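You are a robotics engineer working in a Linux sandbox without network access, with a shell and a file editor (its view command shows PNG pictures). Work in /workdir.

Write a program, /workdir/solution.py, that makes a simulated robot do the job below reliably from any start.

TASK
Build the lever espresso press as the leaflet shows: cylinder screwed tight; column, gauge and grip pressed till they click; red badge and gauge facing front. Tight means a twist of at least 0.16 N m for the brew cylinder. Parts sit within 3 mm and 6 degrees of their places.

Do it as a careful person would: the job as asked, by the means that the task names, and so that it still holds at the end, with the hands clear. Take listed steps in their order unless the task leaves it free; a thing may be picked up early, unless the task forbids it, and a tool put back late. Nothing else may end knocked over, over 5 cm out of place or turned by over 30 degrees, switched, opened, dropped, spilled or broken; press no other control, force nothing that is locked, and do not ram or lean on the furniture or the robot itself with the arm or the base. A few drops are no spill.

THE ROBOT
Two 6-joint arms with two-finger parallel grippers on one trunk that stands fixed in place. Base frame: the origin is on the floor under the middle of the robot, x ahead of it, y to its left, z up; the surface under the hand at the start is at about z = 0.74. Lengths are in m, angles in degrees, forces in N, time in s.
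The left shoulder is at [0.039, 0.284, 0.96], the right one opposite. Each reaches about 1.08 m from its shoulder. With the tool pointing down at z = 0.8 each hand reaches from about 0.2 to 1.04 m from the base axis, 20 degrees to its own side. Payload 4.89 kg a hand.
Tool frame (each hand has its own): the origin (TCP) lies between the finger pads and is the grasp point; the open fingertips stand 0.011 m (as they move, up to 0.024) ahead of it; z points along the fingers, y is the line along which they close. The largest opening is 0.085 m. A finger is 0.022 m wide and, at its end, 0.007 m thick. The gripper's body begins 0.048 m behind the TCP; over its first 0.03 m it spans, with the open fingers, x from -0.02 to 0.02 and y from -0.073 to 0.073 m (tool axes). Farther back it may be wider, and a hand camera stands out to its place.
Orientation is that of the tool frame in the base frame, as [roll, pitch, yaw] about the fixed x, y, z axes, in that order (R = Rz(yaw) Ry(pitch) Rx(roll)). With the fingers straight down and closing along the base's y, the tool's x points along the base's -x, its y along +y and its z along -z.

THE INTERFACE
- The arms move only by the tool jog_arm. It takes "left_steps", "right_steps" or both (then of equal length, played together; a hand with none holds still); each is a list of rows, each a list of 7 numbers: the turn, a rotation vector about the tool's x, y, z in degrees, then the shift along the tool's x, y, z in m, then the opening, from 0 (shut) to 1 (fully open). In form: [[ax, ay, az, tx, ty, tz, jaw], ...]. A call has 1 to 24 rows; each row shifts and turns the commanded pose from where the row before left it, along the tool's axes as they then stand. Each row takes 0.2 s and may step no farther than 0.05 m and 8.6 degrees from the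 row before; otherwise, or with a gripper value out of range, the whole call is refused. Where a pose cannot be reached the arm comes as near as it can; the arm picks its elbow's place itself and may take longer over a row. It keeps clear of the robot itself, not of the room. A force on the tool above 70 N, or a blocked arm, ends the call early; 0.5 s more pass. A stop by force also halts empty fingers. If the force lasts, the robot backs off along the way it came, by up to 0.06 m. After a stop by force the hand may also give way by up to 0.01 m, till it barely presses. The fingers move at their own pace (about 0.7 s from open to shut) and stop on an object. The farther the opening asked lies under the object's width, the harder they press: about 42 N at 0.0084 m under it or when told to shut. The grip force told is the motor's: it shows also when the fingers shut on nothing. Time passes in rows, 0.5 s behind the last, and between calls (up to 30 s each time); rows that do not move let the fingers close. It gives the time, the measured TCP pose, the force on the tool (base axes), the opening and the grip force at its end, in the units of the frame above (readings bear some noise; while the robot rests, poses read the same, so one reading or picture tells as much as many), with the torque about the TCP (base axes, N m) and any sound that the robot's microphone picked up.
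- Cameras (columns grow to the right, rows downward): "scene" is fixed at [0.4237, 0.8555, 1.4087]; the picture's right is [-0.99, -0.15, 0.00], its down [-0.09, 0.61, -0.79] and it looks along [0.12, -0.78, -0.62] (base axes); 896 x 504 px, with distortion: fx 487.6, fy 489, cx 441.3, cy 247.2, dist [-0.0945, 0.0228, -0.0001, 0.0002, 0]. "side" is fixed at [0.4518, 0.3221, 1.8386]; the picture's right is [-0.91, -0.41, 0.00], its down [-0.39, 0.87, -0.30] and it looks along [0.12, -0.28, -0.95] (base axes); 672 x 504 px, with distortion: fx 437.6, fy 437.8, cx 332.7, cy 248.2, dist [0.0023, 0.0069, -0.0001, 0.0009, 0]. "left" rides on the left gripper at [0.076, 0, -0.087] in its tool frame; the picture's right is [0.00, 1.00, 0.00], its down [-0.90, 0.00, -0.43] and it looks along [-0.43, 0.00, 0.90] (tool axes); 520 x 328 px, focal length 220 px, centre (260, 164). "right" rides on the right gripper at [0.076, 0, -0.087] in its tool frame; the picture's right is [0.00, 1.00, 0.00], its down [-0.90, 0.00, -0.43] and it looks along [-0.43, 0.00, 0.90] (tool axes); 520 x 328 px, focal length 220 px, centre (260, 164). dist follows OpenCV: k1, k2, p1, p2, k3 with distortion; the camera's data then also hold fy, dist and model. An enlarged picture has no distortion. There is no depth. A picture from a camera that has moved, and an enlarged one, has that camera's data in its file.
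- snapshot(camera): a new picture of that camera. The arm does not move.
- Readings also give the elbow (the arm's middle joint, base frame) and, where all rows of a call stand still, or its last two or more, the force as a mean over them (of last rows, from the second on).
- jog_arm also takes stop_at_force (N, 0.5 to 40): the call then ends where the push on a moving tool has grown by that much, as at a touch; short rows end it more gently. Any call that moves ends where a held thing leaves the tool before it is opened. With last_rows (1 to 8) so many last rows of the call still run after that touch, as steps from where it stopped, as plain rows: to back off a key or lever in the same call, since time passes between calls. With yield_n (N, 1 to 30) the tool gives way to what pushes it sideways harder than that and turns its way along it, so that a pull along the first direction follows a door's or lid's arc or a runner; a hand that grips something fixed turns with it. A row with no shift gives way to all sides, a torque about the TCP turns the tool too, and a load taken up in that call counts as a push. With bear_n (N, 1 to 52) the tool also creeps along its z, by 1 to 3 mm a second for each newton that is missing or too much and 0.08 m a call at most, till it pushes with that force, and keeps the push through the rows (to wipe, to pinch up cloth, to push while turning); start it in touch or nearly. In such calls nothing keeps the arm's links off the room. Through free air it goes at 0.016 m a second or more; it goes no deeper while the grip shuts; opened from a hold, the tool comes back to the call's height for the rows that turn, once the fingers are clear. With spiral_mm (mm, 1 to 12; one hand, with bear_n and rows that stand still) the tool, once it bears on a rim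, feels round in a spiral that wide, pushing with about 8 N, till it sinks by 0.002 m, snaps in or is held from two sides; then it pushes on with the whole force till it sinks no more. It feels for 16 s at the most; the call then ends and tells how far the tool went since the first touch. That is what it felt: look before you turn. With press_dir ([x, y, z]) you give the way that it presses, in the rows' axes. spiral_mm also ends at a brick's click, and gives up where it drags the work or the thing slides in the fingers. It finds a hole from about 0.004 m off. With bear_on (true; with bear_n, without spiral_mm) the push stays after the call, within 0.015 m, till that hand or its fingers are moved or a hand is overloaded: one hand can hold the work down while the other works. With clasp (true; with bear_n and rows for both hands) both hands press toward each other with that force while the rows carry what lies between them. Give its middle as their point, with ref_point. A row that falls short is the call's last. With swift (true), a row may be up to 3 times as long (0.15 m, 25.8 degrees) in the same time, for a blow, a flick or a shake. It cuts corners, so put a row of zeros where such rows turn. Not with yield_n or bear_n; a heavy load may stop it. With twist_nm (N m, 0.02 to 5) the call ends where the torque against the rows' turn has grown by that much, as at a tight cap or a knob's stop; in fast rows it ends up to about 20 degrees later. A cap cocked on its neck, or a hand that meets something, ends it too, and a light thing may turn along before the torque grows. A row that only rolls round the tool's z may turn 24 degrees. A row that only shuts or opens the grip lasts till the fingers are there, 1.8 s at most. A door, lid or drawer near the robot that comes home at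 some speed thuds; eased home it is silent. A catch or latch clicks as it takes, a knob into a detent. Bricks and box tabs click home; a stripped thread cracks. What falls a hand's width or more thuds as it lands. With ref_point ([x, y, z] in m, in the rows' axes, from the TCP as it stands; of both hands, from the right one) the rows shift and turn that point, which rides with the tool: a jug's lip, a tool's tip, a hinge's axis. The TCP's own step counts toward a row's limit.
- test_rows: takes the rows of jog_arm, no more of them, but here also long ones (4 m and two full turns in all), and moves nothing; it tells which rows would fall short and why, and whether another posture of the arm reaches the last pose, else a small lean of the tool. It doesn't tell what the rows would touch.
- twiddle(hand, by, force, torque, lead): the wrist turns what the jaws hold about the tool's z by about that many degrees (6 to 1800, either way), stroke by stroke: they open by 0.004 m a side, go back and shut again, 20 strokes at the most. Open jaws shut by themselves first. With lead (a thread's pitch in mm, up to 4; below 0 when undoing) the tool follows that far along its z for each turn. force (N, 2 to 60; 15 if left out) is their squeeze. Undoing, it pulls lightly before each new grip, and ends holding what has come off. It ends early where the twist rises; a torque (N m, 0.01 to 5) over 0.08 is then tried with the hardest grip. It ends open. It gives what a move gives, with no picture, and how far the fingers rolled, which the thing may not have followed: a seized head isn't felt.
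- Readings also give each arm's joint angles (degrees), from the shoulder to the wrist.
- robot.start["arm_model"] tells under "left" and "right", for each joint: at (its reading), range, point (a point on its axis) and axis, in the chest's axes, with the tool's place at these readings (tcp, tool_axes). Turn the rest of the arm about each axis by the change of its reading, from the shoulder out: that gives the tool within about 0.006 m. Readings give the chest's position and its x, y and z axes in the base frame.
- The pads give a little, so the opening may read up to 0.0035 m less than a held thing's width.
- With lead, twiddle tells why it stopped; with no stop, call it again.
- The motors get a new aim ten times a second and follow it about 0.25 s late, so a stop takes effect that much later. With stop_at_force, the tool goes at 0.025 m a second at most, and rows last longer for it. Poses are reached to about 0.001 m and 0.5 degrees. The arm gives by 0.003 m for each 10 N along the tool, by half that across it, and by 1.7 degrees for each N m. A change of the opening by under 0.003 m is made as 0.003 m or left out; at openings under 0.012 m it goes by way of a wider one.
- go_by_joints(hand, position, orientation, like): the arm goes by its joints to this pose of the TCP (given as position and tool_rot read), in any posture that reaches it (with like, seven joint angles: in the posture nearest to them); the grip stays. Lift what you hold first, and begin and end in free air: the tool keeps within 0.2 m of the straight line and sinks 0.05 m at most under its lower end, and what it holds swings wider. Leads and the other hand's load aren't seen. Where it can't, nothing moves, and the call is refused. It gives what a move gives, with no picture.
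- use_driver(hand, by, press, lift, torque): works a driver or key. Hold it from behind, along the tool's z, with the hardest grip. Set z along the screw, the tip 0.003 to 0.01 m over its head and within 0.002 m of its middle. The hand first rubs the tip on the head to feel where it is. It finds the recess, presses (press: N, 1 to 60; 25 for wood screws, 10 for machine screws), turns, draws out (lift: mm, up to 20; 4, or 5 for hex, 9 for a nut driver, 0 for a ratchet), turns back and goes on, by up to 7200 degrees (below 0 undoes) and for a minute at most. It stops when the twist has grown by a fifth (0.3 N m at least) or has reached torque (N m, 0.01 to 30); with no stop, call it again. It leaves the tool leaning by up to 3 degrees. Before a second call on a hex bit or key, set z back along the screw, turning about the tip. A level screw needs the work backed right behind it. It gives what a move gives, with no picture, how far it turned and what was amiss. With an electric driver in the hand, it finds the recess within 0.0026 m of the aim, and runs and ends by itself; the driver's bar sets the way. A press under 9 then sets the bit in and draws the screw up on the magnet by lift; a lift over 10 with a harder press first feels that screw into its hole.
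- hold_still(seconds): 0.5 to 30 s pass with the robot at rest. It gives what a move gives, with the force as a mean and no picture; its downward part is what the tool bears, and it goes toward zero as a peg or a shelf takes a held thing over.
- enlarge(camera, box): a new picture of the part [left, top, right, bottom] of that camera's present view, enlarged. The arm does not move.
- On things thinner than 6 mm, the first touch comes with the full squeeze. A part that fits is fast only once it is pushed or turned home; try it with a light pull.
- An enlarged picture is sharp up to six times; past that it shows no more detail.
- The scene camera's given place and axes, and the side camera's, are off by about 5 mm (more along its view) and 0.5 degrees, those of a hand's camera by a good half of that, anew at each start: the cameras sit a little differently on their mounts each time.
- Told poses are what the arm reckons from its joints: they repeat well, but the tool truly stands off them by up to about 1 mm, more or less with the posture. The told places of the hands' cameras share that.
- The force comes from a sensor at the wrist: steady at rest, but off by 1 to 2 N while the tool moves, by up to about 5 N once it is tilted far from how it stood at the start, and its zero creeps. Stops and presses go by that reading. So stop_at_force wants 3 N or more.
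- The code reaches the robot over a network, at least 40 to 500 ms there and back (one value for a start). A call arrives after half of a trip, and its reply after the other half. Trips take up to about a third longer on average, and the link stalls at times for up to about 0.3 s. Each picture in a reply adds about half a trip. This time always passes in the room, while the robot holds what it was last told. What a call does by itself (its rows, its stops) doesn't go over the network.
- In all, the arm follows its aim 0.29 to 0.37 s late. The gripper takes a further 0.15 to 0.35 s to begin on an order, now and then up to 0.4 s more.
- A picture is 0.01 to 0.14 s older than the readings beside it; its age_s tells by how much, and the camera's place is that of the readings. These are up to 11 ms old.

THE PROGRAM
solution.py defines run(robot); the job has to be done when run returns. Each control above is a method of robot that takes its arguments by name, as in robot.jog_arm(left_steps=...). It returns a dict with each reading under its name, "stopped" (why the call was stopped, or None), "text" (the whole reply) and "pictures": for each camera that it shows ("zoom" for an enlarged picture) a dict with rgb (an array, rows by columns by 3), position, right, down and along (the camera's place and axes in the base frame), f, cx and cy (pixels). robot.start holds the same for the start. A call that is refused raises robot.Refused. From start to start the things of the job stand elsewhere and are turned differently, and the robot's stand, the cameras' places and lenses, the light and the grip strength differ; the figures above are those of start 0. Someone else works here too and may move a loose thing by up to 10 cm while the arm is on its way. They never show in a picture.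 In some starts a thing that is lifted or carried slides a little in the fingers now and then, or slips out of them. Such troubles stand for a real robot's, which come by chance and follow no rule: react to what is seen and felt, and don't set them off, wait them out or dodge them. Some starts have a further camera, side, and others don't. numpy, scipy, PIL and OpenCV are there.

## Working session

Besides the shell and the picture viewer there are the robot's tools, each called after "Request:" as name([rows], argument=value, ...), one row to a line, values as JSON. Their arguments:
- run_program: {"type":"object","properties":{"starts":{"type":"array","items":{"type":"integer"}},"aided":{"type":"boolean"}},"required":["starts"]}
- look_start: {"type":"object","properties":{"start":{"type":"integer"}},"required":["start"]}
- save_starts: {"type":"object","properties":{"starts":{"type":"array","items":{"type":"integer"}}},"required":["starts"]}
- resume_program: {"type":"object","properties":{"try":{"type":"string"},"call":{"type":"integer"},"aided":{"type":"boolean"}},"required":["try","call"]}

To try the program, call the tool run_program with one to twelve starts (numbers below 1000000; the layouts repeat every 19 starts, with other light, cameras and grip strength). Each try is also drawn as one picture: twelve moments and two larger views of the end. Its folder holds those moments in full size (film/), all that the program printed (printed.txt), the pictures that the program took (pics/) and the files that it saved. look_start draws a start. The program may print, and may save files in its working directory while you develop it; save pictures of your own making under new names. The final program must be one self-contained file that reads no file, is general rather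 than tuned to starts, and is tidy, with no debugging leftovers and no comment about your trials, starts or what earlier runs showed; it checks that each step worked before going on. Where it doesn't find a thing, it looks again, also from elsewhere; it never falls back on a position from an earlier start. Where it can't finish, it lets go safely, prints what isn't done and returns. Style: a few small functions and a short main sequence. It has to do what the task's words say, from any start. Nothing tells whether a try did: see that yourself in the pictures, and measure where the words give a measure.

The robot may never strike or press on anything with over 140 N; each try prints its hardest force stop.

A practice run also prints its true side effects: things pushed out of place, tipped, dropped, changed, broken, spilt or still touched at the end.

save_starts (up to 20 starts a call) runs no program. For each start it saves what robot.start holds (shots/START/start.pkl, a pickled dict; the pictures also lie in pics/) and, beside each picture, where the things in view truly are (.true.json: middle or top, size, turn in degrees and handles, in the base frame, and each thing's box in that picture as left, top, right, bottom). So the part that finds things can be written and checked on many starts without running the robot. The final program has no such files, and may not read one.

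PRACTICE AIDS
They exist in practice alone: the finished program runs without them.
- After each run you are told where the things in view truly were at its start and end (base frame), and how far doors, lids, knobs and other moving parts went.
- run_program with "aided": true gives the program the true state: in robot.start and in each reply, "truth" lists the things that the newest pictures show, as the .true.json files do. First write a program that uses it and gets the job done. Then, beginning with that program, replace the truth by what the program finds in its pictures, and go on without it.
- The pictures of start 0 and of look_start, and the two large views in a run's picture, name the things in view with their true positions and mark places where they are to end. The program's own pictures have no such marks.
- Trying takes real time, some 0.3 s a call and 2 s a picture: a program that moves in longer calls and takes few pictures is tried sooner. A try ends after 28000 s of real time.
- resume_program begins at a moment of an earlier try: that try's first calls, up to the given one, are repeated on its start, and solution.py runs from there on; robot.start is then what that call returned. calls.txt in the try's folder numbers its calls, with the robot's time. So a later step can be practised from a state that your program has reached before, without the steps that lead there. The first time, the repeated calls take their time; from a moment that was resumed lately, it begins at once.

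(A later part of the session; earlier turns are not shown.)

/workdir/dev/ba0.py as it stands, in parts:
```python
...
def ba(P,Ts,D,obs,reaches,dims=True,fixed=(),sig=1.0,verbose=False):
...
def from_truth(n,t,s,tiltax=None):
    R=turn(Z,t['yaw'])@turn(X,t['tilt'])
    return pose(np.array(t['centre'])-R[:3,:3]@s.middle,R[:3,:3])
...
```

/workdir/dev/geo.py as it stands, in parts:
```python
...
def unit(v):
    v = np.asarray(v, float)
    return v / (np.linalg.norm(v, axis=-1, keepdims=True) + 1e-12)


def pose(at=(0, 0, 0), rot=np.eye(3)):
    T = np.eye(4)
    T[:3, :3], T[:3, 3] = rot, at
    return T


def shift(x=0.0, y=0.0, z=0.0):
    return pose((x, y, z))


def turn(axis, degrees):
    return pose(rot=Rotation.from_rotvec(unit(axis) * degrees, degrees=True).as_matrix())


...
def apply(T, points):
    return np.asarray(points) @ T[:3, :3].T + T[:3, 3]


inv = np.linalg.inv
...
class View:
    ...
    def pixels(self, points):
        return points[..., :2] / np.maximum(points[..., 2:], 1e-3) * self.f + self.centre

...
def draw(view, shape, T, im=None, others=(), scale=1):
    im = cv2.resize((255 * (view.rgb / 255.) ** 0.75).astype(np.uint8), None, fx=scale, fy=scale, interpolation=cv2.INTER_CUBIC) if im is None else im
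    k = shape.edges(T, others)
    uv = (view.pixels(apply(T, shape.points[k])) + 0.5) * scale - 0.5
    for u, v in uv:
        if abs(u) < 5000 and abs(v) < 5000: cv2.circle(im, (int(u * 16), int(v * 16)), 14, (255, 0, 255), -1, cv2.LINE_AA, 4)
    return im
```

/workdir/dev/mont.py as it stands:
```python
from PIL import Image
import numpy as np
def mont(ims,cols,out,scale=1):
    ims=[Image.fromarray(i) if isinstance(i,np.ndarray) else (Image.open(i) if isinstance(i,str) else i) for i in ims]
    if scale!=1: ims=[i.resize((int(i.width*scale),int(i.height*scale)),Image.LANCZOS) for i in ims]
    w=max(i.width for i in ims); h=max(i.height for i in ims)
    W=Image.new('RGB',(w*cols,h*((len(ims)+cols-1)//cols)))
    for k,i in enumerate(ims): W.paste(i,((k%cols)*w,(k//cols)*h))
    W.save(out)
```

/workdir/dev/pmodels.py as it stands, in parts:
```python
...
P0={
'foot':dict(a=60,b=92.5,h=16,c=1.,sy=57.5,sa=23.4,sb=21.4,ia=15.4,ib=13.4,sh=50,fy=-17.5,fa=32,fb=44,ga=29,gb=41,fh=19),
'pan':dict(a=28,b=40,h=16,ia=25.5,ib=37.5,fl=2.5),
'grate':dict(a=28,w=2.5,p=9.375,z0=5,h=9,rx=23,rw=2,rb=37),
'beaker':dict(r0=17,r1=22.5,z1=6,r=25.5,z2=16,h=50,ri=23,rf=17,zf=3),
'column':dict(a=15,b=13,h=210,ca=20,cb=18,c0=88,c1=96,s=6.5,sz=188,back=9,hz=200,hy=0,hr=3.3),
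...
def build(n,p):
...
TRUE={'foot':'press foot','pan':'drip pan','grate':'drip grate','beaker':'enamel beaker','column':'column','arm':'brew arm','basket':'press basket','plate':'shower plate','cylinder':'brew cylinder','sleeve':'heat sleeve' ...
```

View /workdir/tmp.png

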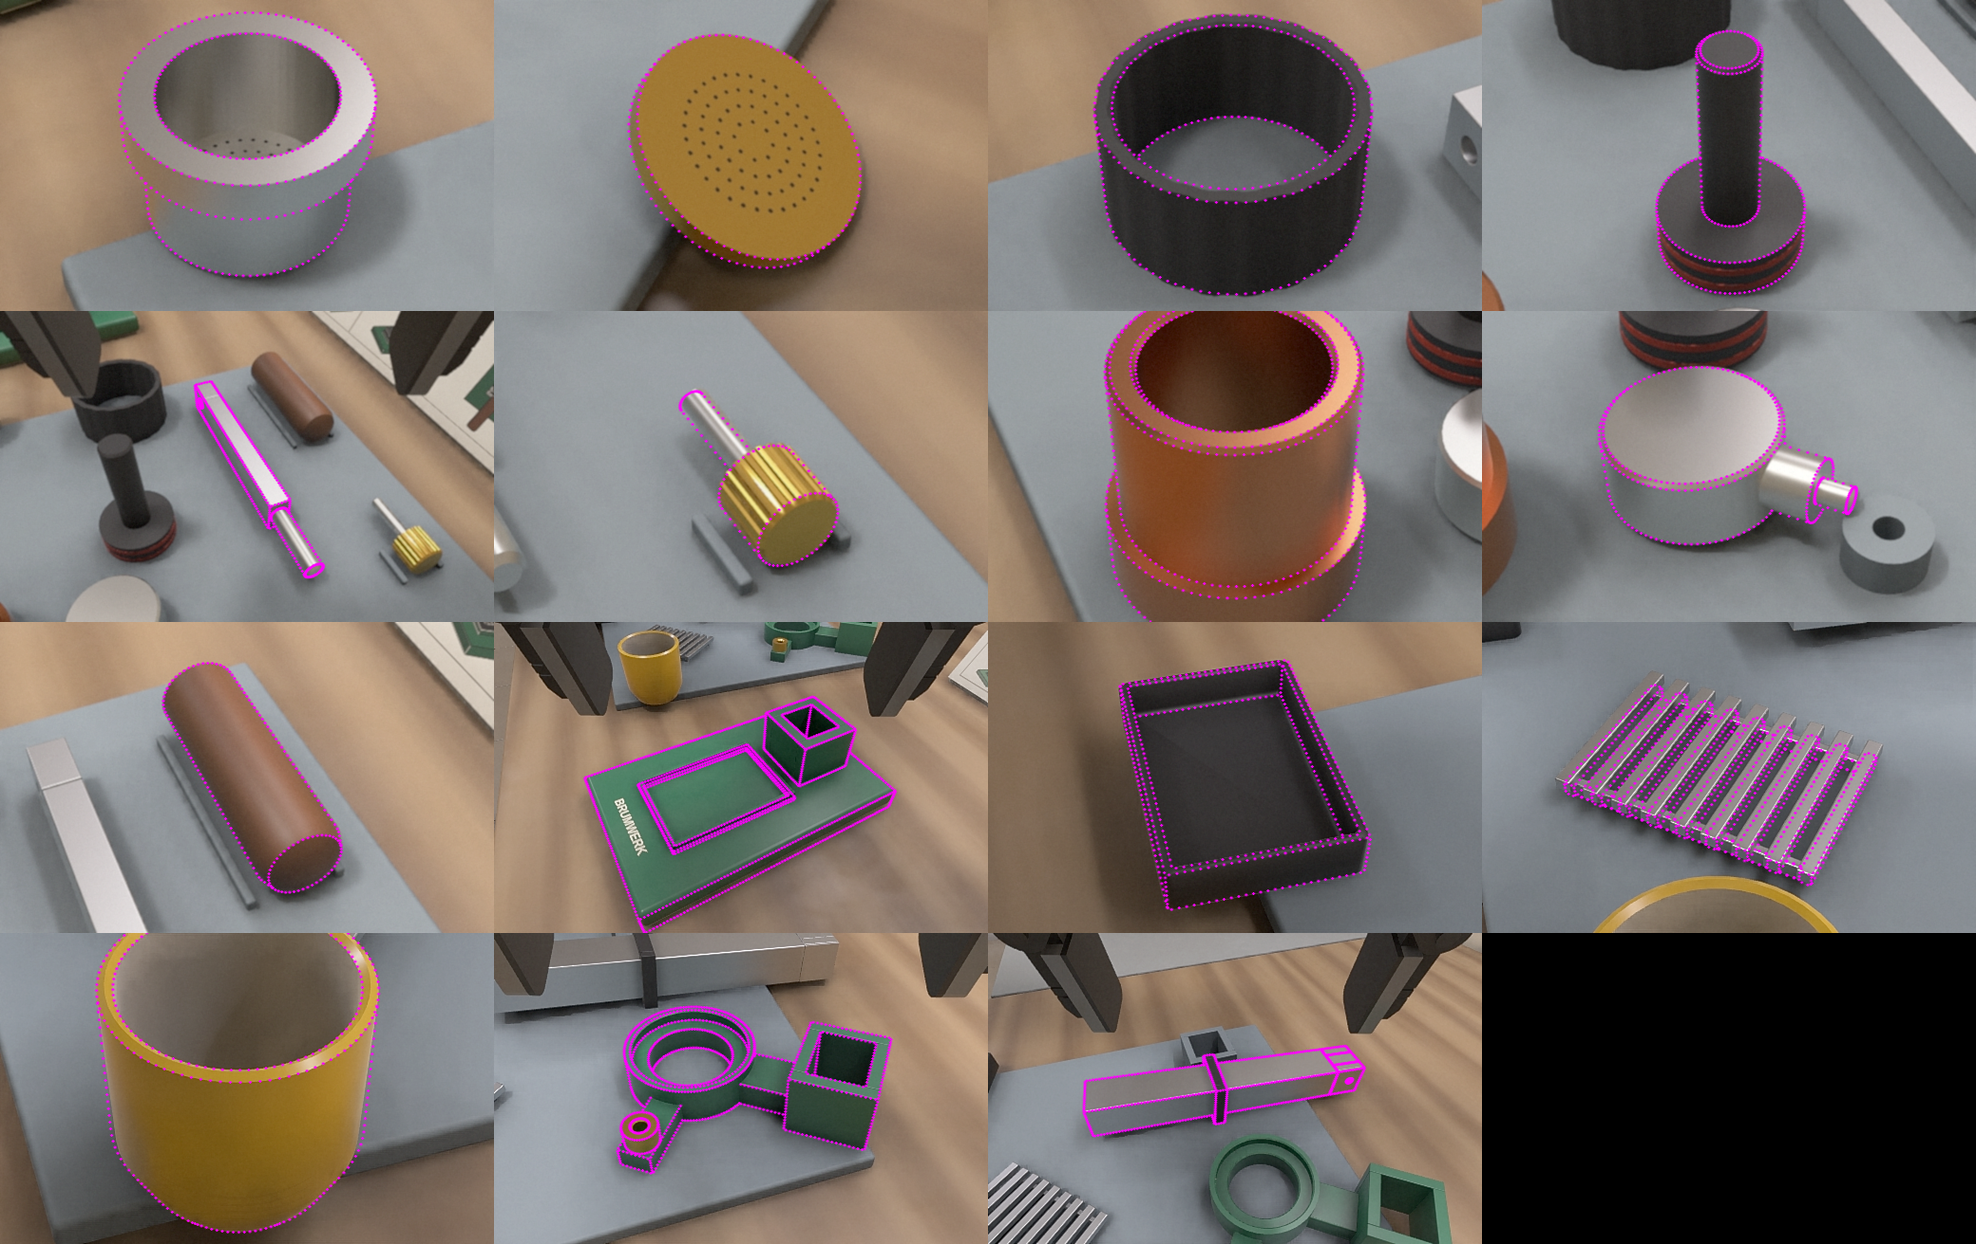

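```bash
cd /workdir
cat > dev/kin.py <<'E'
DOWN = np.diag([-1.0, 1.0, -1.0, 1.0])
JOINT_RANGE = np.array([(-90, 105), (8, 158), (-60, 265), (22, 158), (-171, 171)])


def solve_arm(side, tool):
    """Wrist angles (heading, pitch, roll, spin), the joints' centres, and whether the pose is in reach."""
    base, z = np.array([0.06, 0.42 * side, 0.96]), tool[:3, 2]
    wrist = tool[:3, 3] - 0.242 * z
    d = wrist - base
    heading = np.arctan2(d[1], d[0]) + side * np.arcsin(min(0.134 / np.hypot(d[0], d[1]), 1))
    ahead = np.array([np.cos(heading), np.sin(heading), 0])
    left = np.cross(Z, ahead)
    link = unit(np.cross(z, left))
    r, h = (d - 0.1 * link) @ ahead, (d - 0.1 * link) @ Z
    bend = np.arccos(np.clip((r * r + h * h - 0.425 ** 2 - 0.392 ** 2) / (2 * 0.425 * 0.392), -1, 1))
    lift = np.arctan2(r, h) - np.arctan2(0.392 * np.sin(bend), 0.425 + 0.392 * np.cos(bend))
    pitch, roll = np.arctan2(-link[2], link @ ahead), np.arcsin(np.clip(z @ left, -1, 1))
    spin = np.arctan2(np.cross(link, tool[:3, 0]) @ z, -link @ tool[:3, 0])
    q = np.degrees([lift, bend, lift + bend - pitch, np.pi / 2 - roll, spin])
    elbow = base + 0.425 * (np.sin(lift) * ahead + np.cos(lift) * Z)
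    inward, knee = -side * left, wrist - 0.1 * link
    joints = [base + 0.138 * inward, elbow + 0.138 * inward, elbow + 0.007 * inward, knee - 0.127 * inward, knee, wrist]
    ok = r > 0.1 and ((q > JOINT_RANGE[:, 0]) & (q < JOINT_RANGE[:, 1])).all()
    return np.array([heading, pitch, roll, spin]), np.array(joints), ok


def wrist_pose(at, angles):
    rot = Rotation.from_euler('ZYX', angles[:3]) * Rotation.from_euler('z', angles[3])
    return pose(at, rot.as_matrix()) @ DOWN


def gap(A, B):
    D = inv(A) @ B
    return np.linalg.norm(D[:3, 3]), np.degrees(Rotation.from_matrix(D[:3, :3]).magnitude())


def line(side, A, B, step=0.04, angle=7.0):
    a, b = solve_arm(side, A)[0], solve_arm(side, B)[0]
    n = int(max(1, np.ceil(gap(A, B)[0] / step), np.ceil(np.degrees(np.linalg.norm([np.abs((b-a)[[0,3]]).sum(), *(b-a)[1:3]])) / angle)))
    return [wrist_pose(A[:3, 3] + (B - A)[:3, 3] * t, a + (b - a) * t) for t in np.arange(1, n + 1) / n]
E
cat > dev/bot1.py <<'E'
import pickle
CAM=pose((0.076,0,-0.087),np.array([[0,1,0],[-0.9033,0,-0.429],[-0.429,0,0.9033]]).T)
CAM[:3,:3]=Rotation.from_matrix(CAM[:3,:3]).as_matrix()
SIDE={'left':1,'right':-1}
def look_pose(c,target,up):
    z=unit(np.array(target,float)-c); y=unit(np.array(up,float)-z*(z@np.array(up,float)))
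    return pose(c,np.array([np.cross(y,z),y,z]).T)@inv(CAM)
class Bot:
    def __init__(s,robot):
        s.r=robot; s.st=dict(robot.start); s.jaw={'left':1.,'right':1.}; s.pics=[]
    def up(s,r): s.st.update(r); return r
    def T(s,h): return pose(s.st[h+'_position'],Rotation.from_euler('xyz',s.st[h+'_tool_rot'],degrees=True).as_matrix())
    def go(s,h,B,jaw=None,step=0.04,angle=7,still=0,**kw):
        A=s.T(h)
        if jaw is not None: s.jaw[h]=jaw
        path=[A]+line(SIDE[h],A,B,step,angle)
        if not all(solve_arm(SIDE[h],p)[2] for p in path): print('path out of range')
        rows=[]
        for a,b in zip(path,path[1:]):
            D=inv(a)@b
            rows.append([*map(float,Rotation.from_matrix(D[:3,:3]).as_rotvec(degrees=True)),*map(float,D[:3,3]),s.jaw[h]])
        rows+=[[0]*6+[s.jaw[h]]]*still
        while rows:
            r=s.up(s.r.jog_arm(**{h+'_steps':rows[:24]},**kw)); rows=rows[24:]
            if r['stopped']: print('STOP',r['stopped']); break
        e=gap(s.T(h),B)
        if e[0]>0.002 or e[1]>1: print('miss',h,B[:3,3].round(3),np.round(e,4))
        return r
    def grip(s,h,w):
        s.jaw[h]=float(np.clip(w/0.085,0,1))
        return s.up(s.r.jog_arm(**{h+'_steps':[[0]*6+[s.jaw[h]]]}))
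    def shoot(s,h,Xw,half,name):
        d=apply(inv(s.T(h)@CAM),Xw)
        u=260+220.3*d[0]/d[2]; v=164+220.3*d[1]/d[2]
        hh=min(163,max(27.4,half*220.3/d[2])); hw=hh*520/328
        u=np.clip(u,hw,520-hw); v=np.clip(v,hh,328-hh)
        r=s.r.enlarge(camera=h,box=[float(u-hw),float(v-hh),float(u+hw),float(v+hh)])
        P=r['pictures']['zoom']; P.update(tool=s.T(h),hand=h,name=name,tools={k:s.T(k) for k in SIDE},widths={k:s.st[k+'_grip_width'] for k in SIDE})
        s.pics.append(P); return P
E
cat > dev/mk.sh <<'E'
#!/bin/bash
cat dev/geo.py dev/kin.py dev/bot1.py "$1" > solution.py
E
chmod +x dev/mk.sh
cat > dev/e1.py <<'E'
def run(robot):
    b=Bot(robot)
    T={t['name']:t for t in robot.start['truth']}
    G=pose((0.6,-0.05,1.02))@DOWN
    b.go('left',pose((0.45,0.4,1.1))@DOWN)
    b.go('right',G)
    for i in range(3):
        print('res',(inv(G)@b.T('right'))[:3,3].round(4),gap(G,b.T('right'))[1]); b.go('right',G)
    for d in [0.0003,0.0003,-0.0003,-0.0003,0.001,-0.001]:
        A=b.T('right'); b.go('right',A@shift(d,0,0)); print(d,(inv(A)@b.T('right'))[:3,3].round(4))
    c=G[:3,3]+[0,0,0.05]
    b.go('left',look_pose(c+[-0.22,0.3,0.02],c,Z))
    a=np.degrees(np.arctan2(-0.3,0.22))
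    b.go('right',turn(Z,0)@pose(G[:3,3])@turn(Z,a+180-360*(a>0))@DOWN if 0 else pose(G[:3,3])@turn(Z,a)@DOWN)
    for w in [0.085,0.06,0.04,0.02,0]:
        r=b.grip('right',w); print(w,r['right_grip_width'],r['clock'])
        b.shoot('left',c-[0,0,0.01],0.075,'front'); 
        p=b.r.snapshot(camera='right')['pictures']['right']; p.update(name='own',widths={k:b.st[k+'_grip_width'] for k in SIDE},tool=b.T('right'),hand='right'); b.pics.append(p)
    b.grip('right',0.04)
    b.shoot('left',c+[0,0,0.06],0.18,'frontall')
    b.go('right',pose(G[:3,3])@turn(Z,a+90)@DOWN)
    b.shoot('left',c,0.09,'side'); b.shoot('left',c+[0,0,0.06],0.18,'sideall')
    b.grip('right',0.085)
    b.go('right',pose((0.45,-0.35,1.1))@DOWN); b.go('left',pose((0.45,0.4,1.1))@DOWN)
    rng=np.random.default_rng(0)
    for h,names in [('left',['press foot','brew arm','column','drip grate','drip pan','enamel beaker']),('right',['press foot','lever','hinge pin','lever grip','pressure gauge','brew cylinder','press basket','piston'])]:
        for n in names:
            t=T[n]; C=np.array(t['centre']); R=(turn(Z,t['yaw'])@turn(X,t['tilt']))[:3,:3]
            spots={'press foot':[((0,0,0),.1),((0,.058,.02),.035)],'brew arm':[((0,0,0),.07),((-.016,.044,0),.035),((0.01,-.03,0),.04)],'column':[((0,0,0),.11),((0,0,.09),.025),((0,0,-.05),.05)],'lever':[((0,0,0),.08),((0,0,-.065),.02),((0,0,.055),.025)]}.get(n,[((0,0,0),max(t['size'])*.65)])
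            views=[(0,3,.3),(-70,45,.21),(60,48,.27),(0,35,.2)]
            if n=='press foot': views+=[(-130,15,.22),(130,15,.35),(0,25,.4)]
            for az,tl,dist in views:
                if h=='right' and az>0 and n!='press foot': tl=12
                f=(turn(Z,az)@turn(Y,-tl))[:3,:3]
                B=look_pose(C+f@Z*dist,C+rng.normal(size=3)*0.012,f@X)
                b.go(h,B)
                for o,half in spots: b.shoot(h,C+R@o,half,n)
            b.go(h,look_pose(C+[0,0,0.3],C,X))
        b.go(h,pose((0.45,0.38*SIDE[h],1.1))@DOWN)
    pickle.dump((T,b.pics),open('closeups.pkl','wb'))
E
dev/mk.sh dev/e1.py; python3 - <<'E'
exec(open('solution.py').read())
import pickle
for s in [0,5]:
  d=pickle.load(open(f'shots/{s}/start.pkl','rb'))
  for h in SIDE:
    T=pose(d[h+'_position'],Rotation.from_euler('xyz',d[h+'_tool_rot'],degrees=True).as_matrix())
    a,j,ok=solve_arm(SIDE[h],T); print(np.degrees(a).round(1),ok,j.round(3).tolist(),d[h+'_joint angles'],gap(wrist_pose(T[:3,3],a),T))
T=pose((.6,.1,.9))@turn([1,2,3],50)@DOWN
print(gap(wrist_pose(T[:3,3],solve_arm(1,T)[0]),T))
E
```

```text
[-8.8 -0.  -0.   8.8] True [[0.039, 0.284, 0.96], [0.06, 0.28, 1.384], [0.08, 0.41, 1.384], [0.439, 0.354, 1.237], [0.419, 0.229, 1.237], [0.518, 0.213, 1.237]] [8.8, 2.9, 0.0, 109.2, 112.1, 90.0, 8.8] (np.float64(0.0), np.float64(6.555999356078427e-16))
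[-9.  0.  0.  9.] True [[0.082, -0.284, 0.96], [0.085, -0.284, 1.385], [0.064, -0.414, 1.385], [0.443, -0.474, 1.303], [0.463, -0.348, 1.303], [0.561, -0.364, 1.303]] [-9.0, 0.4, 0.0, 101.6, 102.0, 90.0, -9.0] (np.float64(0.0), np.float64(6.555999356078427e-16))
[-16.8   0.    0.   16.9] True [[0.02, 0.288, 0.96], [0.085, 0.268, 1.38], [0.123, 0.394, 1.38], [0.485, 0.284, 1.279], [0.449, 0.163, 1.279], [0.544, 0.134, 1.279]] [16.8, 9.2, 0.0, 95.7, 104.9, 90.0, 16.9] (np.float64(2.7755575615628914e-17), np.float64(1.360034463358403e-16))
[-6.3  0.1 -0.   6.4] True [[0.075, -0.283, 0.96], [0.086, -0.284, 1.385], [0.072, -0.414, 1.385], [0.458, -0.457, 1.334], [0.472, -0.33, 1.334], [0.572, -0.341, 1.334]] [-6.3, 1.5, 0.0, 95.9, 97.3, 90.0, -6.4] (np.float64(1.2412670766236366e-16), np.float64(3.729349383720153e-16))
(np.float64(1.5515838457795457e-16), np.float64(1.1870708555955464e-14))
```

Request:
run_program(starts=[4], aided=true)

```text
start 4: the program ran to its end; ended at 359 s after 223 calls; force stops 0; side effects: none; picture: runs/006_start4/film.png
truly, at the start (base frame, m): press foot middle [0.657, 0.007, 0.765], turned -114.0 degrees; drip pan middle [0.509, 0.359, 0.757], turned 49.0 degrees; drip grate middle [0.638, 0.294, 0.753], turned 141.0 degrees; enamel beaker middle [0.54, 0.201, 0.774], turned -141.0 degrees; brew arm middle [0.797, 0.221, 0.766], turned -39.0 degrees; press basket middle [0.514, -0.175, 0.764], turned 16.0 degrees; shower plate middle [0.552, -0.241, 0.753], turned -89.0 degrees; heat sleeve middle [0.643, -0.175, 0.764], turned 172.0 degrees; piston middle [0.64, -0.244, 0.782], turned -89.0 degrees; lever middle [0.71, -0.226, 0.759], turned 1.0 degrees; hinge pin middle [0.764, -0.299, 0.758], turned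 -179.0 degrees; column middle [0.738, 0.362, 0.766], turned 151.0 degrees; brew cylinder middle [0.597, -0.33, 0.777], turned 131.0 degrees; pressure gauge middle [0.805, -0.357, 0.756], turned 66.0 degrees; lever grip middle [0.761, -0.178, 0.762], turned 1.0 degrees; frame board middle [0.646, 0.314, 0.757], turned -82.0 degrees
truly, at the end (base frame, m): press foot middle [0.657, 0.007, 0.765], turned -114.0 degrees; drip pan middle [0.509, 0.359, 0.757], turned 49.0 degrees; drip grate middle [0.638, 0.294, 0.753], turned 141.0 degrees; enamel beaker middle [0.54, 0.201, 0.774], turned -141.0 degrees; brew arm middle [0.797, 0.221, 0.766], turned -39.0 degrees; press basket middle [0.514, -0.175, 0.764], turned 16.0 degrees; shower plate middle [0.552, -0.241, 0.753], turned -89.0 degrees; heat sleeve middle [0.643, -0.175, 0.764], turned 172.0 degrees; piston middle [0.64, -0.244, 0.782], turned -89.0 degrees; lever middle [0.71, -0.226, 0.759], turned 1.0 degrees; hinge pin middle [0.764, -0.299, 0.758], turned -179.0 degrees; column middle [0.738, 0.362, 0.766], turned 151.0 degrees; brew cylinder middle [0.597, -0.33, 0.777], turned 131.0 degrees; pressure gauge middle [0.805, -0.357, 0.756], turned 66.0 degrees; lever grip middle [0.761, -0.178, 0.762], turned 1.0 degrees; frame board middle [0.646, 0.314, 0.757], turned -82.0 degrees
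res [ 0.0003  0.0002 -0.0006] 0.1000000000000008
res [ 0.0004 -0.0004  0.0004] 9.923125453217428e-15
res [-0.0005 -0.0009 -0.0006] 9.923125453217428e-15
0.0003 [ 0.      0.     -0.0001]
0.0003 [0.0011 0.0002 0.0001]
-0.0003 [-0.0011 -0.0002 -0.0001]
-0.0003 [0.     0.     0.0001]
0.001 [0.0011 0.0004 0.    ]
-0.001 [-0.0012 -0.0003  0.    ]
0.085 0.0851 20.5
0.06 0.0604 22.5
0.04 0.0403 24.7
0.02 0.0205 26.7
0 0.0 28.7
path out of range
miss left [0.828 0.221 0.955] [0.0088 2.5121]
path out of range
path out of range
path out of range
```

```bash
cd /workdir; python3 - <<'E'
import pickle,sys,glob
sys.path.insert(0,'dev')
from mont import mont
T,out=pickle.load(open(sorted(glob.glob('runs/*/closeups.pkl'))[-1],'rb'))
print(len(out))
ims=[(255*(p['rgb'][::-1,::-1]/255.)**0.6).astype('uint8') for p in out[:13]]
mont([ims[i] for i in [0,2,4,8,1,3,5,9,10,11,12,6]],4,'tmp.png',0.95)
E
```

```text
113
```

View /workdir/tmp.png

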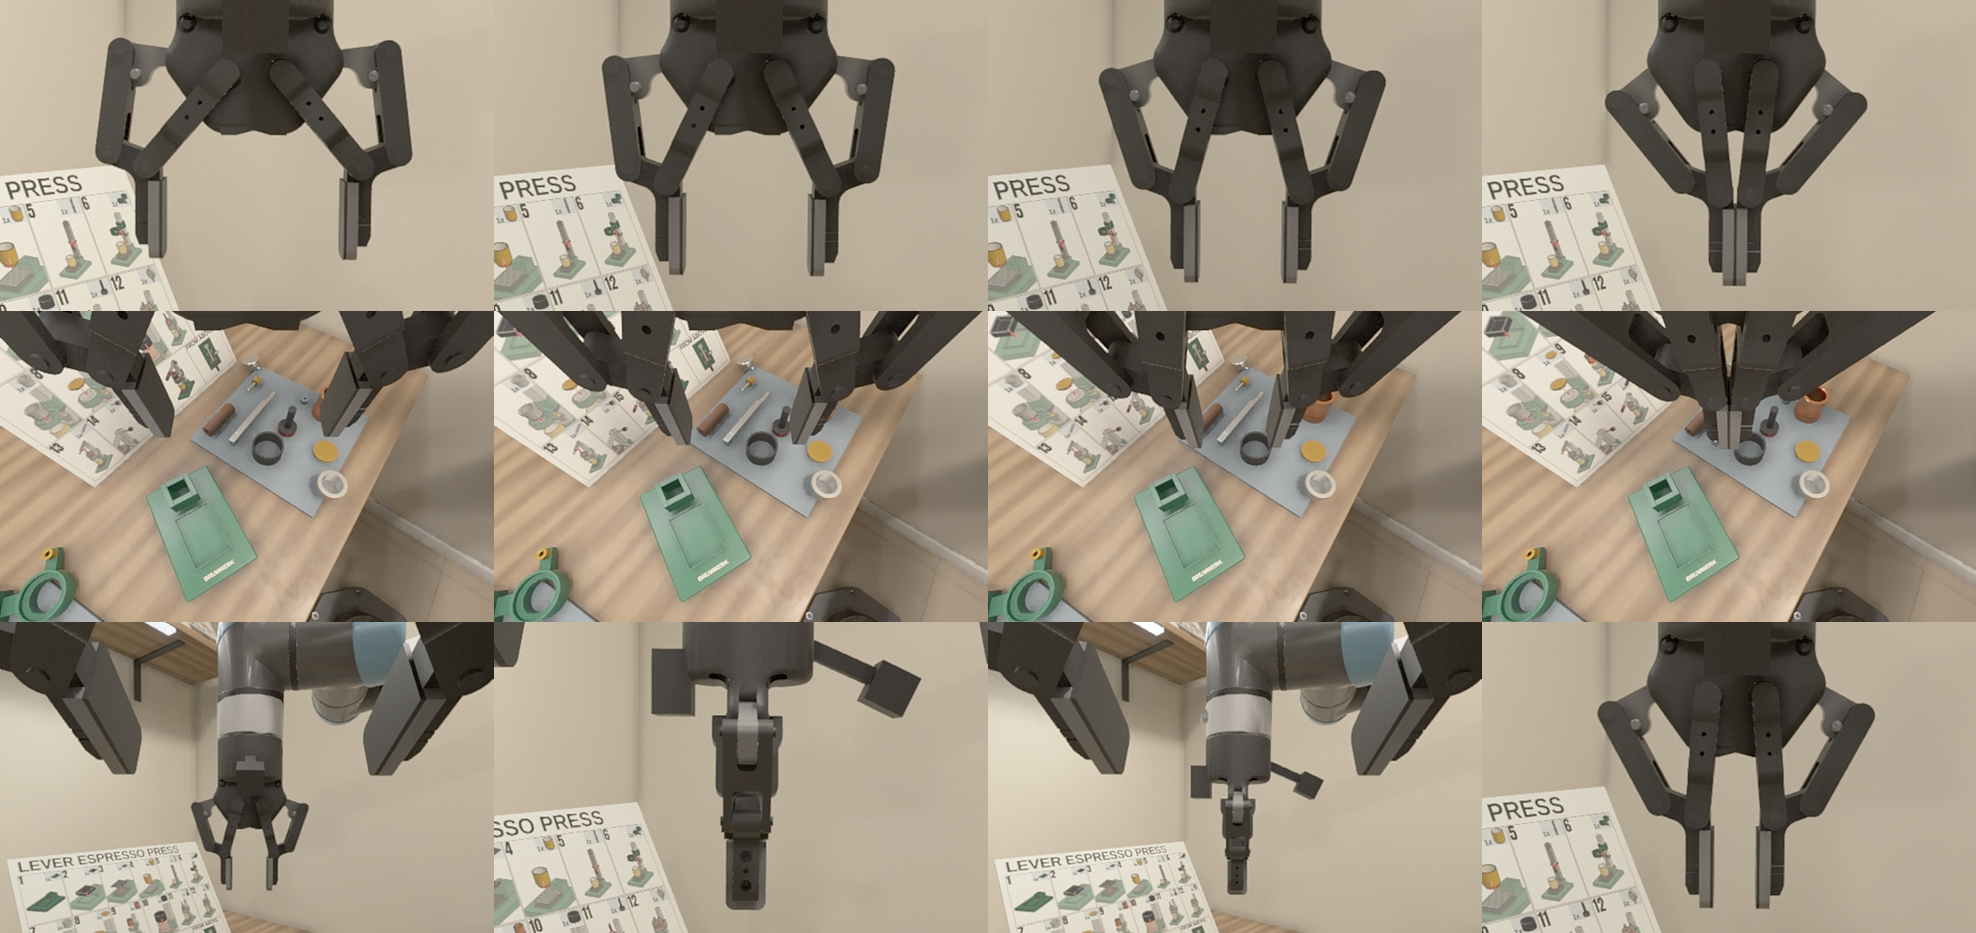

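```bash
cd /workdir; cat > dev/ba1.py <<'E'
import sys,pickle,os,copy
sys.path.insert(0,'dev')
from ba0 import *
name={v:k for k,v in TRUE.items()}
P,Ts0,D0=pickle.load(open('dev/ba0.pkl','rb'))
P={n:dict(p) for n,p in P0.items()}
P['column'].update(c0=86,c1=94,sz=186,hz=200,hr=3.2); P['arm'].update(h=20,hl=13,nh=14,gx=56,gi=4,sa=21.3,sb=19.3,ia=15.4,ib=13.4)
P['grate'].update(w=2.5,p=9.375,z0=5); P['cylinder'].update(z1=17); P['piston'].update(z1=13,r=7.4); P['gauge'].update(z1=8,r1=7); P['pin'].update(z1=15,R=8.8); P['grip'].update(c=1.6,ri=5.4); P['lever'].update(r=5)
P['beaker'].update(r1=20.2,z1=4.4,h=50.5); P['plate'].update(z1=5,r=16.8);P['basket'].update(r=21,ri=17.9)
fixed={('foot','a'),('foot','b'),('foot','sh'),('pan','h'),('grate','h'),('column','h'),('arm','sh'),('basket','h'),('plate','h'),('cylinder','h'),('sleeve','h'),('piston','h'),('gauge','zc'),('lever','L'),('pin','h'),('grip','h')}
fixed-={('foot','a'),('foot','b')}
Ts={};obs=[];D={}
for tag,f in [(3,'runs/005_start3'),(4,'runs/006_start4')]:
    T,out=pickle.load(open(f+'/closeups.pkl','rb'))
    for p in out:
        if p['name'] not in name: continue
        n=name[p['name']]
        Ts[n,tag]=Ts0[n,3] if tag==3 and n!='grate' else from_truth(n,T[p['name']],build(n,P[n]))
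        obs.append((View(p,p['hand']+str(tag)),(n,tag))); D[p['hand']+str(tag)]=np.eye(4)
TT={3:pickle.load(open('runs/005_start3/closeups.pkl','rb'))[0],4:T}
D['right3']=D0['right']
g=[o for o in obs if o[1][0]!='grate']
ba(P,Ts,D,g,[.006]*3+[.004]*4+[.003]*3+[.002]*3,dims=False,verbose=True)
for tag in (3,4): Ts['grate',tag]=from_truth('grate',TT[tag]['drip grate'],build('grate',P['grate']))
ba(P,Ts,D,obs,[.002]*8+[.0012]*8+[.0008]*5,sig=3,verbose=True,fixed=fixed)
for n in P: print(n,{k:round(float(v),2) for k,v in P[n].items()}, [np.round(1000*(apply(Ts[n,t],build(n,P[n]).middle)-TT[t][TRUE[n]]['centre']),1).tolist() for t in (3,4) if (n,t) in Ts])
pickle.dump((P,Ts,D,obs),open('dev/ba1.pkl','wb'))
E
time python3 dev/ba1.py
python3 - <<'E'
import sys,pickle
sys.path.insert(0,'dev')
from pmodels import *; from mont import mont
P,Ts,D,obs=pickle.load(open('dev/ba1.pkl','rb'))
sel=[]
def pick(n,idx): 
    o=[x for x in obs if x[1]==(n,4)]; return [o[i] for i in idx]
sel=pick('column',[4,7,10])+pick('arm',[5])+pick('grate',[1,3])+pick('lever',[4,10,5])+pick('gauge',[0,3])+pick('pin',[3])
ims=[draw(v,build(i[0],P[i[0]]),inv(v.told@D[v.hand])@Ts[i])[::-1,::-1] for v,i in sel]
mont(ims,4,'tmp.png',0.95)
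E
```

```text
{'basket': 0.62, 'plate': 0.79, 'sleeve': 0.59, 'piston': 0.74, 'lever': 0.6, 'pin': 0.63, 'cylinder': 0.63, 'gauge': 0.56, 'grip': 0.52, 'foot': 0.43, 'pan': 0.5, 'beaker': 0.41, 'arm': 0.55, 'column': 0.56}
right3 [-2.72 -0.63 -2.49] [ 0.204  0.369 -0.209]
left3 [-0.69 -0.89 -0.76] [ 0.304 -0.112 -0.331]
left4 [ 0.49 -0.26 -0.49] [ 0.305  0.374 -0.294]
right4 [-0.98  2.55 -1.31] [0.167 0.027 0.174]
{'basket': 0.78, 'plate': 0.78, 'sleeve': 0.61, 'piston': 0.8, 'lever': 0.72, 'pin': 0.6, 'cylinder': 0.78, 'gauge': 0.66, 'grip': 0.63, 'foot': 0.53, 'pan': 0.63, 'grate': 0.84, 'beaker': 0.71, 'arm': 0.74, 'column': 0.68}
right3 [-3.24 -0.59 -3.25] [ 0.22   0.49  -0.293]
left3 [-0.64 -0.7   0.33] [ 0.356 -0.139 -0.228]
left4 [ 0.89 -0.28  0.5 ] [ 0.272  0.298 -0.224]
right4 [-1.01  2.23 -0.32] [0.102 0.039 0.304]
foot {'a': 59.59, 'b': 91.93, 'h': 15.87, 'c': 1.0, 'sy': 57.45, 'sa': 23.1, 'sb': 21.08, 'ia': 15.26, 'ib': 13.24, 'sh': 50.0, 'fy': -17.45, 'fa': 31.93, 'fb': 43.61, 'ga': 28.51, 'gb': 41.09, 'fh': 18.79} [[-1.0, -0.1, -0.2], [0.8, -0.1, -0.2]]
pan {'a': 27.45, 'b': 39.3, 'h': 16.0, 'ia': 25.41, 'ib': 37.17, 'fl': 3.02} [[0.4, -0.9, -0.4], [0.4, -0.4, -0.2]]
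grate {'a': 27.76, 'w': 2.32, 'p': 9.37, 'z0': 5.22, 'h': 9.0, 'rx': 22.66, 'rw': 1.24, 'rb': 35.42} [[-0.6, -0.8, 0.1], [0.3, 0.2, 0.3]]
beaker {'r0': 18.11, 'r1': 20.67, 'z1': 3.75, 'r': 26.0, 'z2': 15.44, 'h': 50.98, 'ri': 22.99, 'rf': 16.94, 'zf': 3.8} [[-0.8, -0.1, -0.3], [1.0, 0.1, -0.5]]
column {'a': 14.89, 'b': 12.64, 'h': 210.0, 'ca': 19.72, 'cb': 17.62, 'c0': 85.88, 'c1': 93.61, 's': 6.27, 'sz': 186.02, 'back': 9.0, 'hz': 197.75, 'hy': 0.67, 'hr': 1.99} [[0.2, -0.7, 0.0], [1.3, 0.1, 0.5]]
arm {'sy': 74.92, 'sa': 21.11, 'sb': 19.16, 'ia': 15.26, 'ib': 13.23, 'sh': 34.0, 'R': 32.49, 'Ri': 29.72, 'Rh': 21.45, 'h': 20.0, 'hl': 13.19, 'na': 11.81, 'nh': 13.84, 'tb': 7.79, 'tx': 64.66, 'th': 10.67, 'gx': 55.94, 'gr': 7.98, 'gi': 4.17, 'gh': 20.01} [[-0.4, -1.0, 0.0], [0.1, 0.2, -0.1]]
basket {'r': 20.42, 'z1': 21.95, 'R': 24.67, 'h': 31.0, 'ri': 17.96, 'zf': 3.95} [[-0.2, 0.3, 0.6], [0.6, 0.5, 0.6]]
plate {'r': 16.63, 'z1': 4.95, 'R': 23.63, 'h': 9.0} [[-0.0, -0.0, -0.7]]
cylinder {'R': 28.69, 'z1': 16.86, 'r': 25.62, 'h': 56.0, 'ri': 19.55, 'c': 1.02} [[0.1, 0.1, -0.1], [0.2, 0.4, -0.0]]
sleeve {'R': 29.46, 'ri': 26.09, 'h': 30.0} [[-0.1, 0.5, -0.1]]
piston {'R': 19.13, 'z1': 12.91, 'r': 7.42, 'h': 65.0, 'c': 0.89} [[0.4, -0.2, -0.1], [0.1, 0.5, 0.6]]
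gauge {'r0': 2.86, 'z1': 7.83, 'r1': 7.08, 'R': 20.11, 'zc': 38.0, 't': 9.05, 'c': 1.0} [[0.4, -0.2, -0.3], [0.5, 0.2, -0.5]]
lever {'a': 5.76, 'b': 9.85, 'l': 119.49, 'L': 158.0, 'r': 4.89, 'hz': 9.53, 'hr': 3.35} [[0.4, -0.3, -1.0], [-0.1, -0.0, -0.6]]
pin {'R': 8.84, 'z1': 15.16, 'r': 3.01, 'h': 44.0} [[0.4, 1.1, -0.7], [0.4, 1.2, -0.7]]
grip {'R': 12.78, 'h': 80.0, 'c': 3.02, 'cz': 5.27, 'ri': 5.91} [[0.4, 0.5, 0.1], [0.6, 0.6, 0.2]]
real	0m43.822s
user	1m16.787s
sys	0m6.866s
```

View /workdir/tmp.png

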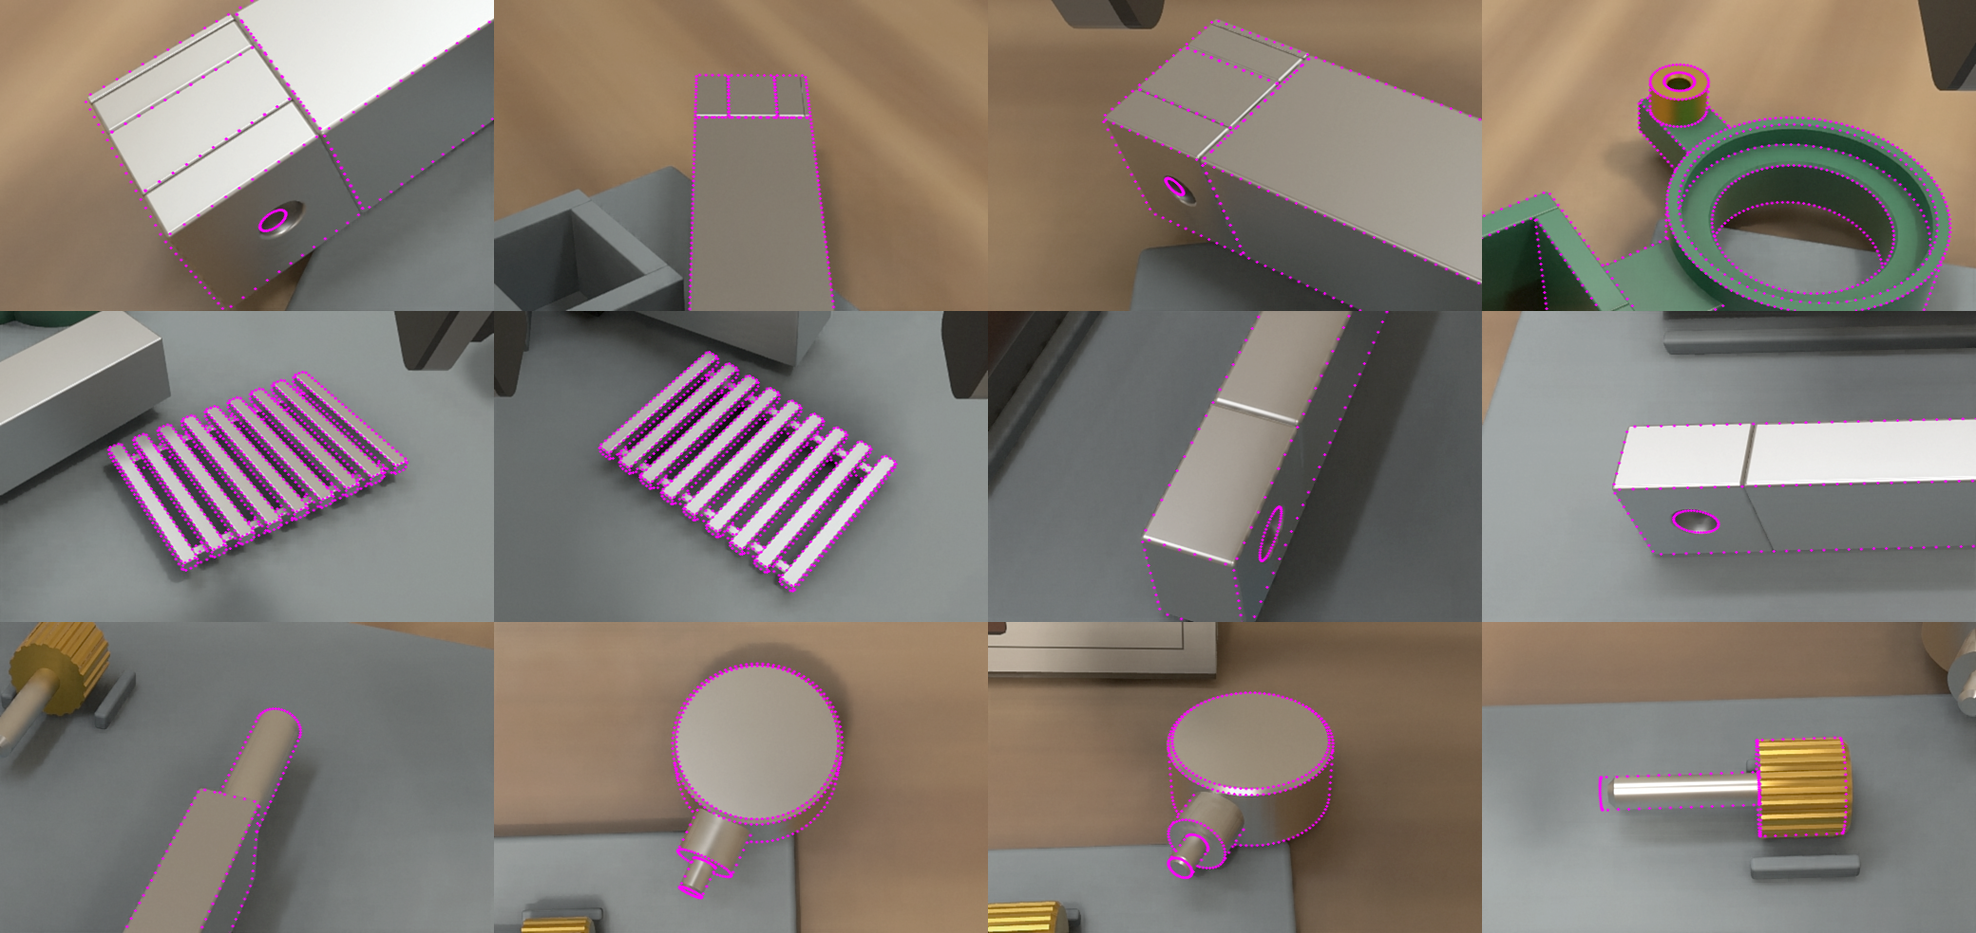

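```bash
cd /workdir; python3 - <<'E'
import sys,pickle
sys.path.insert(0,'dev')
from pmodels import *; from mont import mont
P,Ts,D,obs=pickle.load(open('dev/ba1.pkl','rb'))
T,out=pickle.load(open('runs/006_start4/closeups.pkl','rb'))
def rg(p,ax,h0,h1,z0,z1,res):
    v=View(p,'left4'); C=inv(v.told@D['left4'])@p['tools']['right']
    V,U=np.meshgrid(np.arange(z0,z1,res),np.arange(h0,h1,res),indexing='ij')
    uv=v.pixels(apply(C,(U[...,None]*ax+V[...,None]*Z)/1000)).astype(np.float32)
    im=cv2.remap(p['rgb'],uv[...,0],uv[...,1],cv2.INTER_CUBIC); im=(255*(im/255.)**0.5).astype(np.uint8)
    for m in range(-300,200,10):
        c=(255,0,0) if m%50==0 else (255,255,0)
        x=int((m-h0)/res); y=int((m-z0)/res)
        if 0<=x<im.shape[1]: im[::4,x]=c; cv2.putText(im,str(m),(x+1,10),0,0.33,(0,0,255),1)
        if 0<=y<im.shape[0]: im[y,::4]=c; cv2.putText(im,str(m),(0,y-1),0,0.33,(0,0,255),1)
    return im
mont([rg(out[i],Y,-20,85,-110,30,0.25) for i in (0,4,8)]+[rg(out[11],X,-70,110,-140,30,0.3)],4,'tmp.png')
E
cat > dev/e2.py <<'E'
def run(robot):
    b=Bot(robot)
    T={t['name']:t for t in robot.start['truth']}
    C=np.array(T['brew arm']['centre'])
    b.go('left',look_pose(C+[0,0,0.2],C,X))
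    R0=b.T('left')[:3,:3]
    ref=None
    for ax,n in [(X,8),(-X,8),(Y,8),(-Y,4)]:
        for i in range(n):
            d=R0.T@ax*0.0002
            r=b.up(robot.jog_arm(left_steps=[[0,0,0,*map(float,d),1]]))
            p=robot.enlarge(camera='left',box=[216,136,304,192])['pictures']['zoom']
            g=cv2.cvtColor(p['rgb'],cv2.COLOR_RGB2GRAY).astype(np.float32)
            if ref is None: ref=g; p0=np.array(r['left_position']); c0=np.array(p['position']); a0=np.array(p['along'])
            (dx,dy),_=cv2.phaseCorrelate(ref.copy(),g.copy(),cv2.createHanningWindow(g.shape[::-1],cv2.CV_32F))
            print(ax,'told',((np.array(r['left_position'])-p0)*1000).round(1),'cam',((np.array(p['position'])-c0+0.2*(np.array(p['along'])-a0))*1000).round(2)[:2],'seen',np.round(np.array([-dy,-dx])/p['f']*200,2),r['left_joint angles'])
E
dev/mk.sh dev/e2.py
```

```text
(no output)
```

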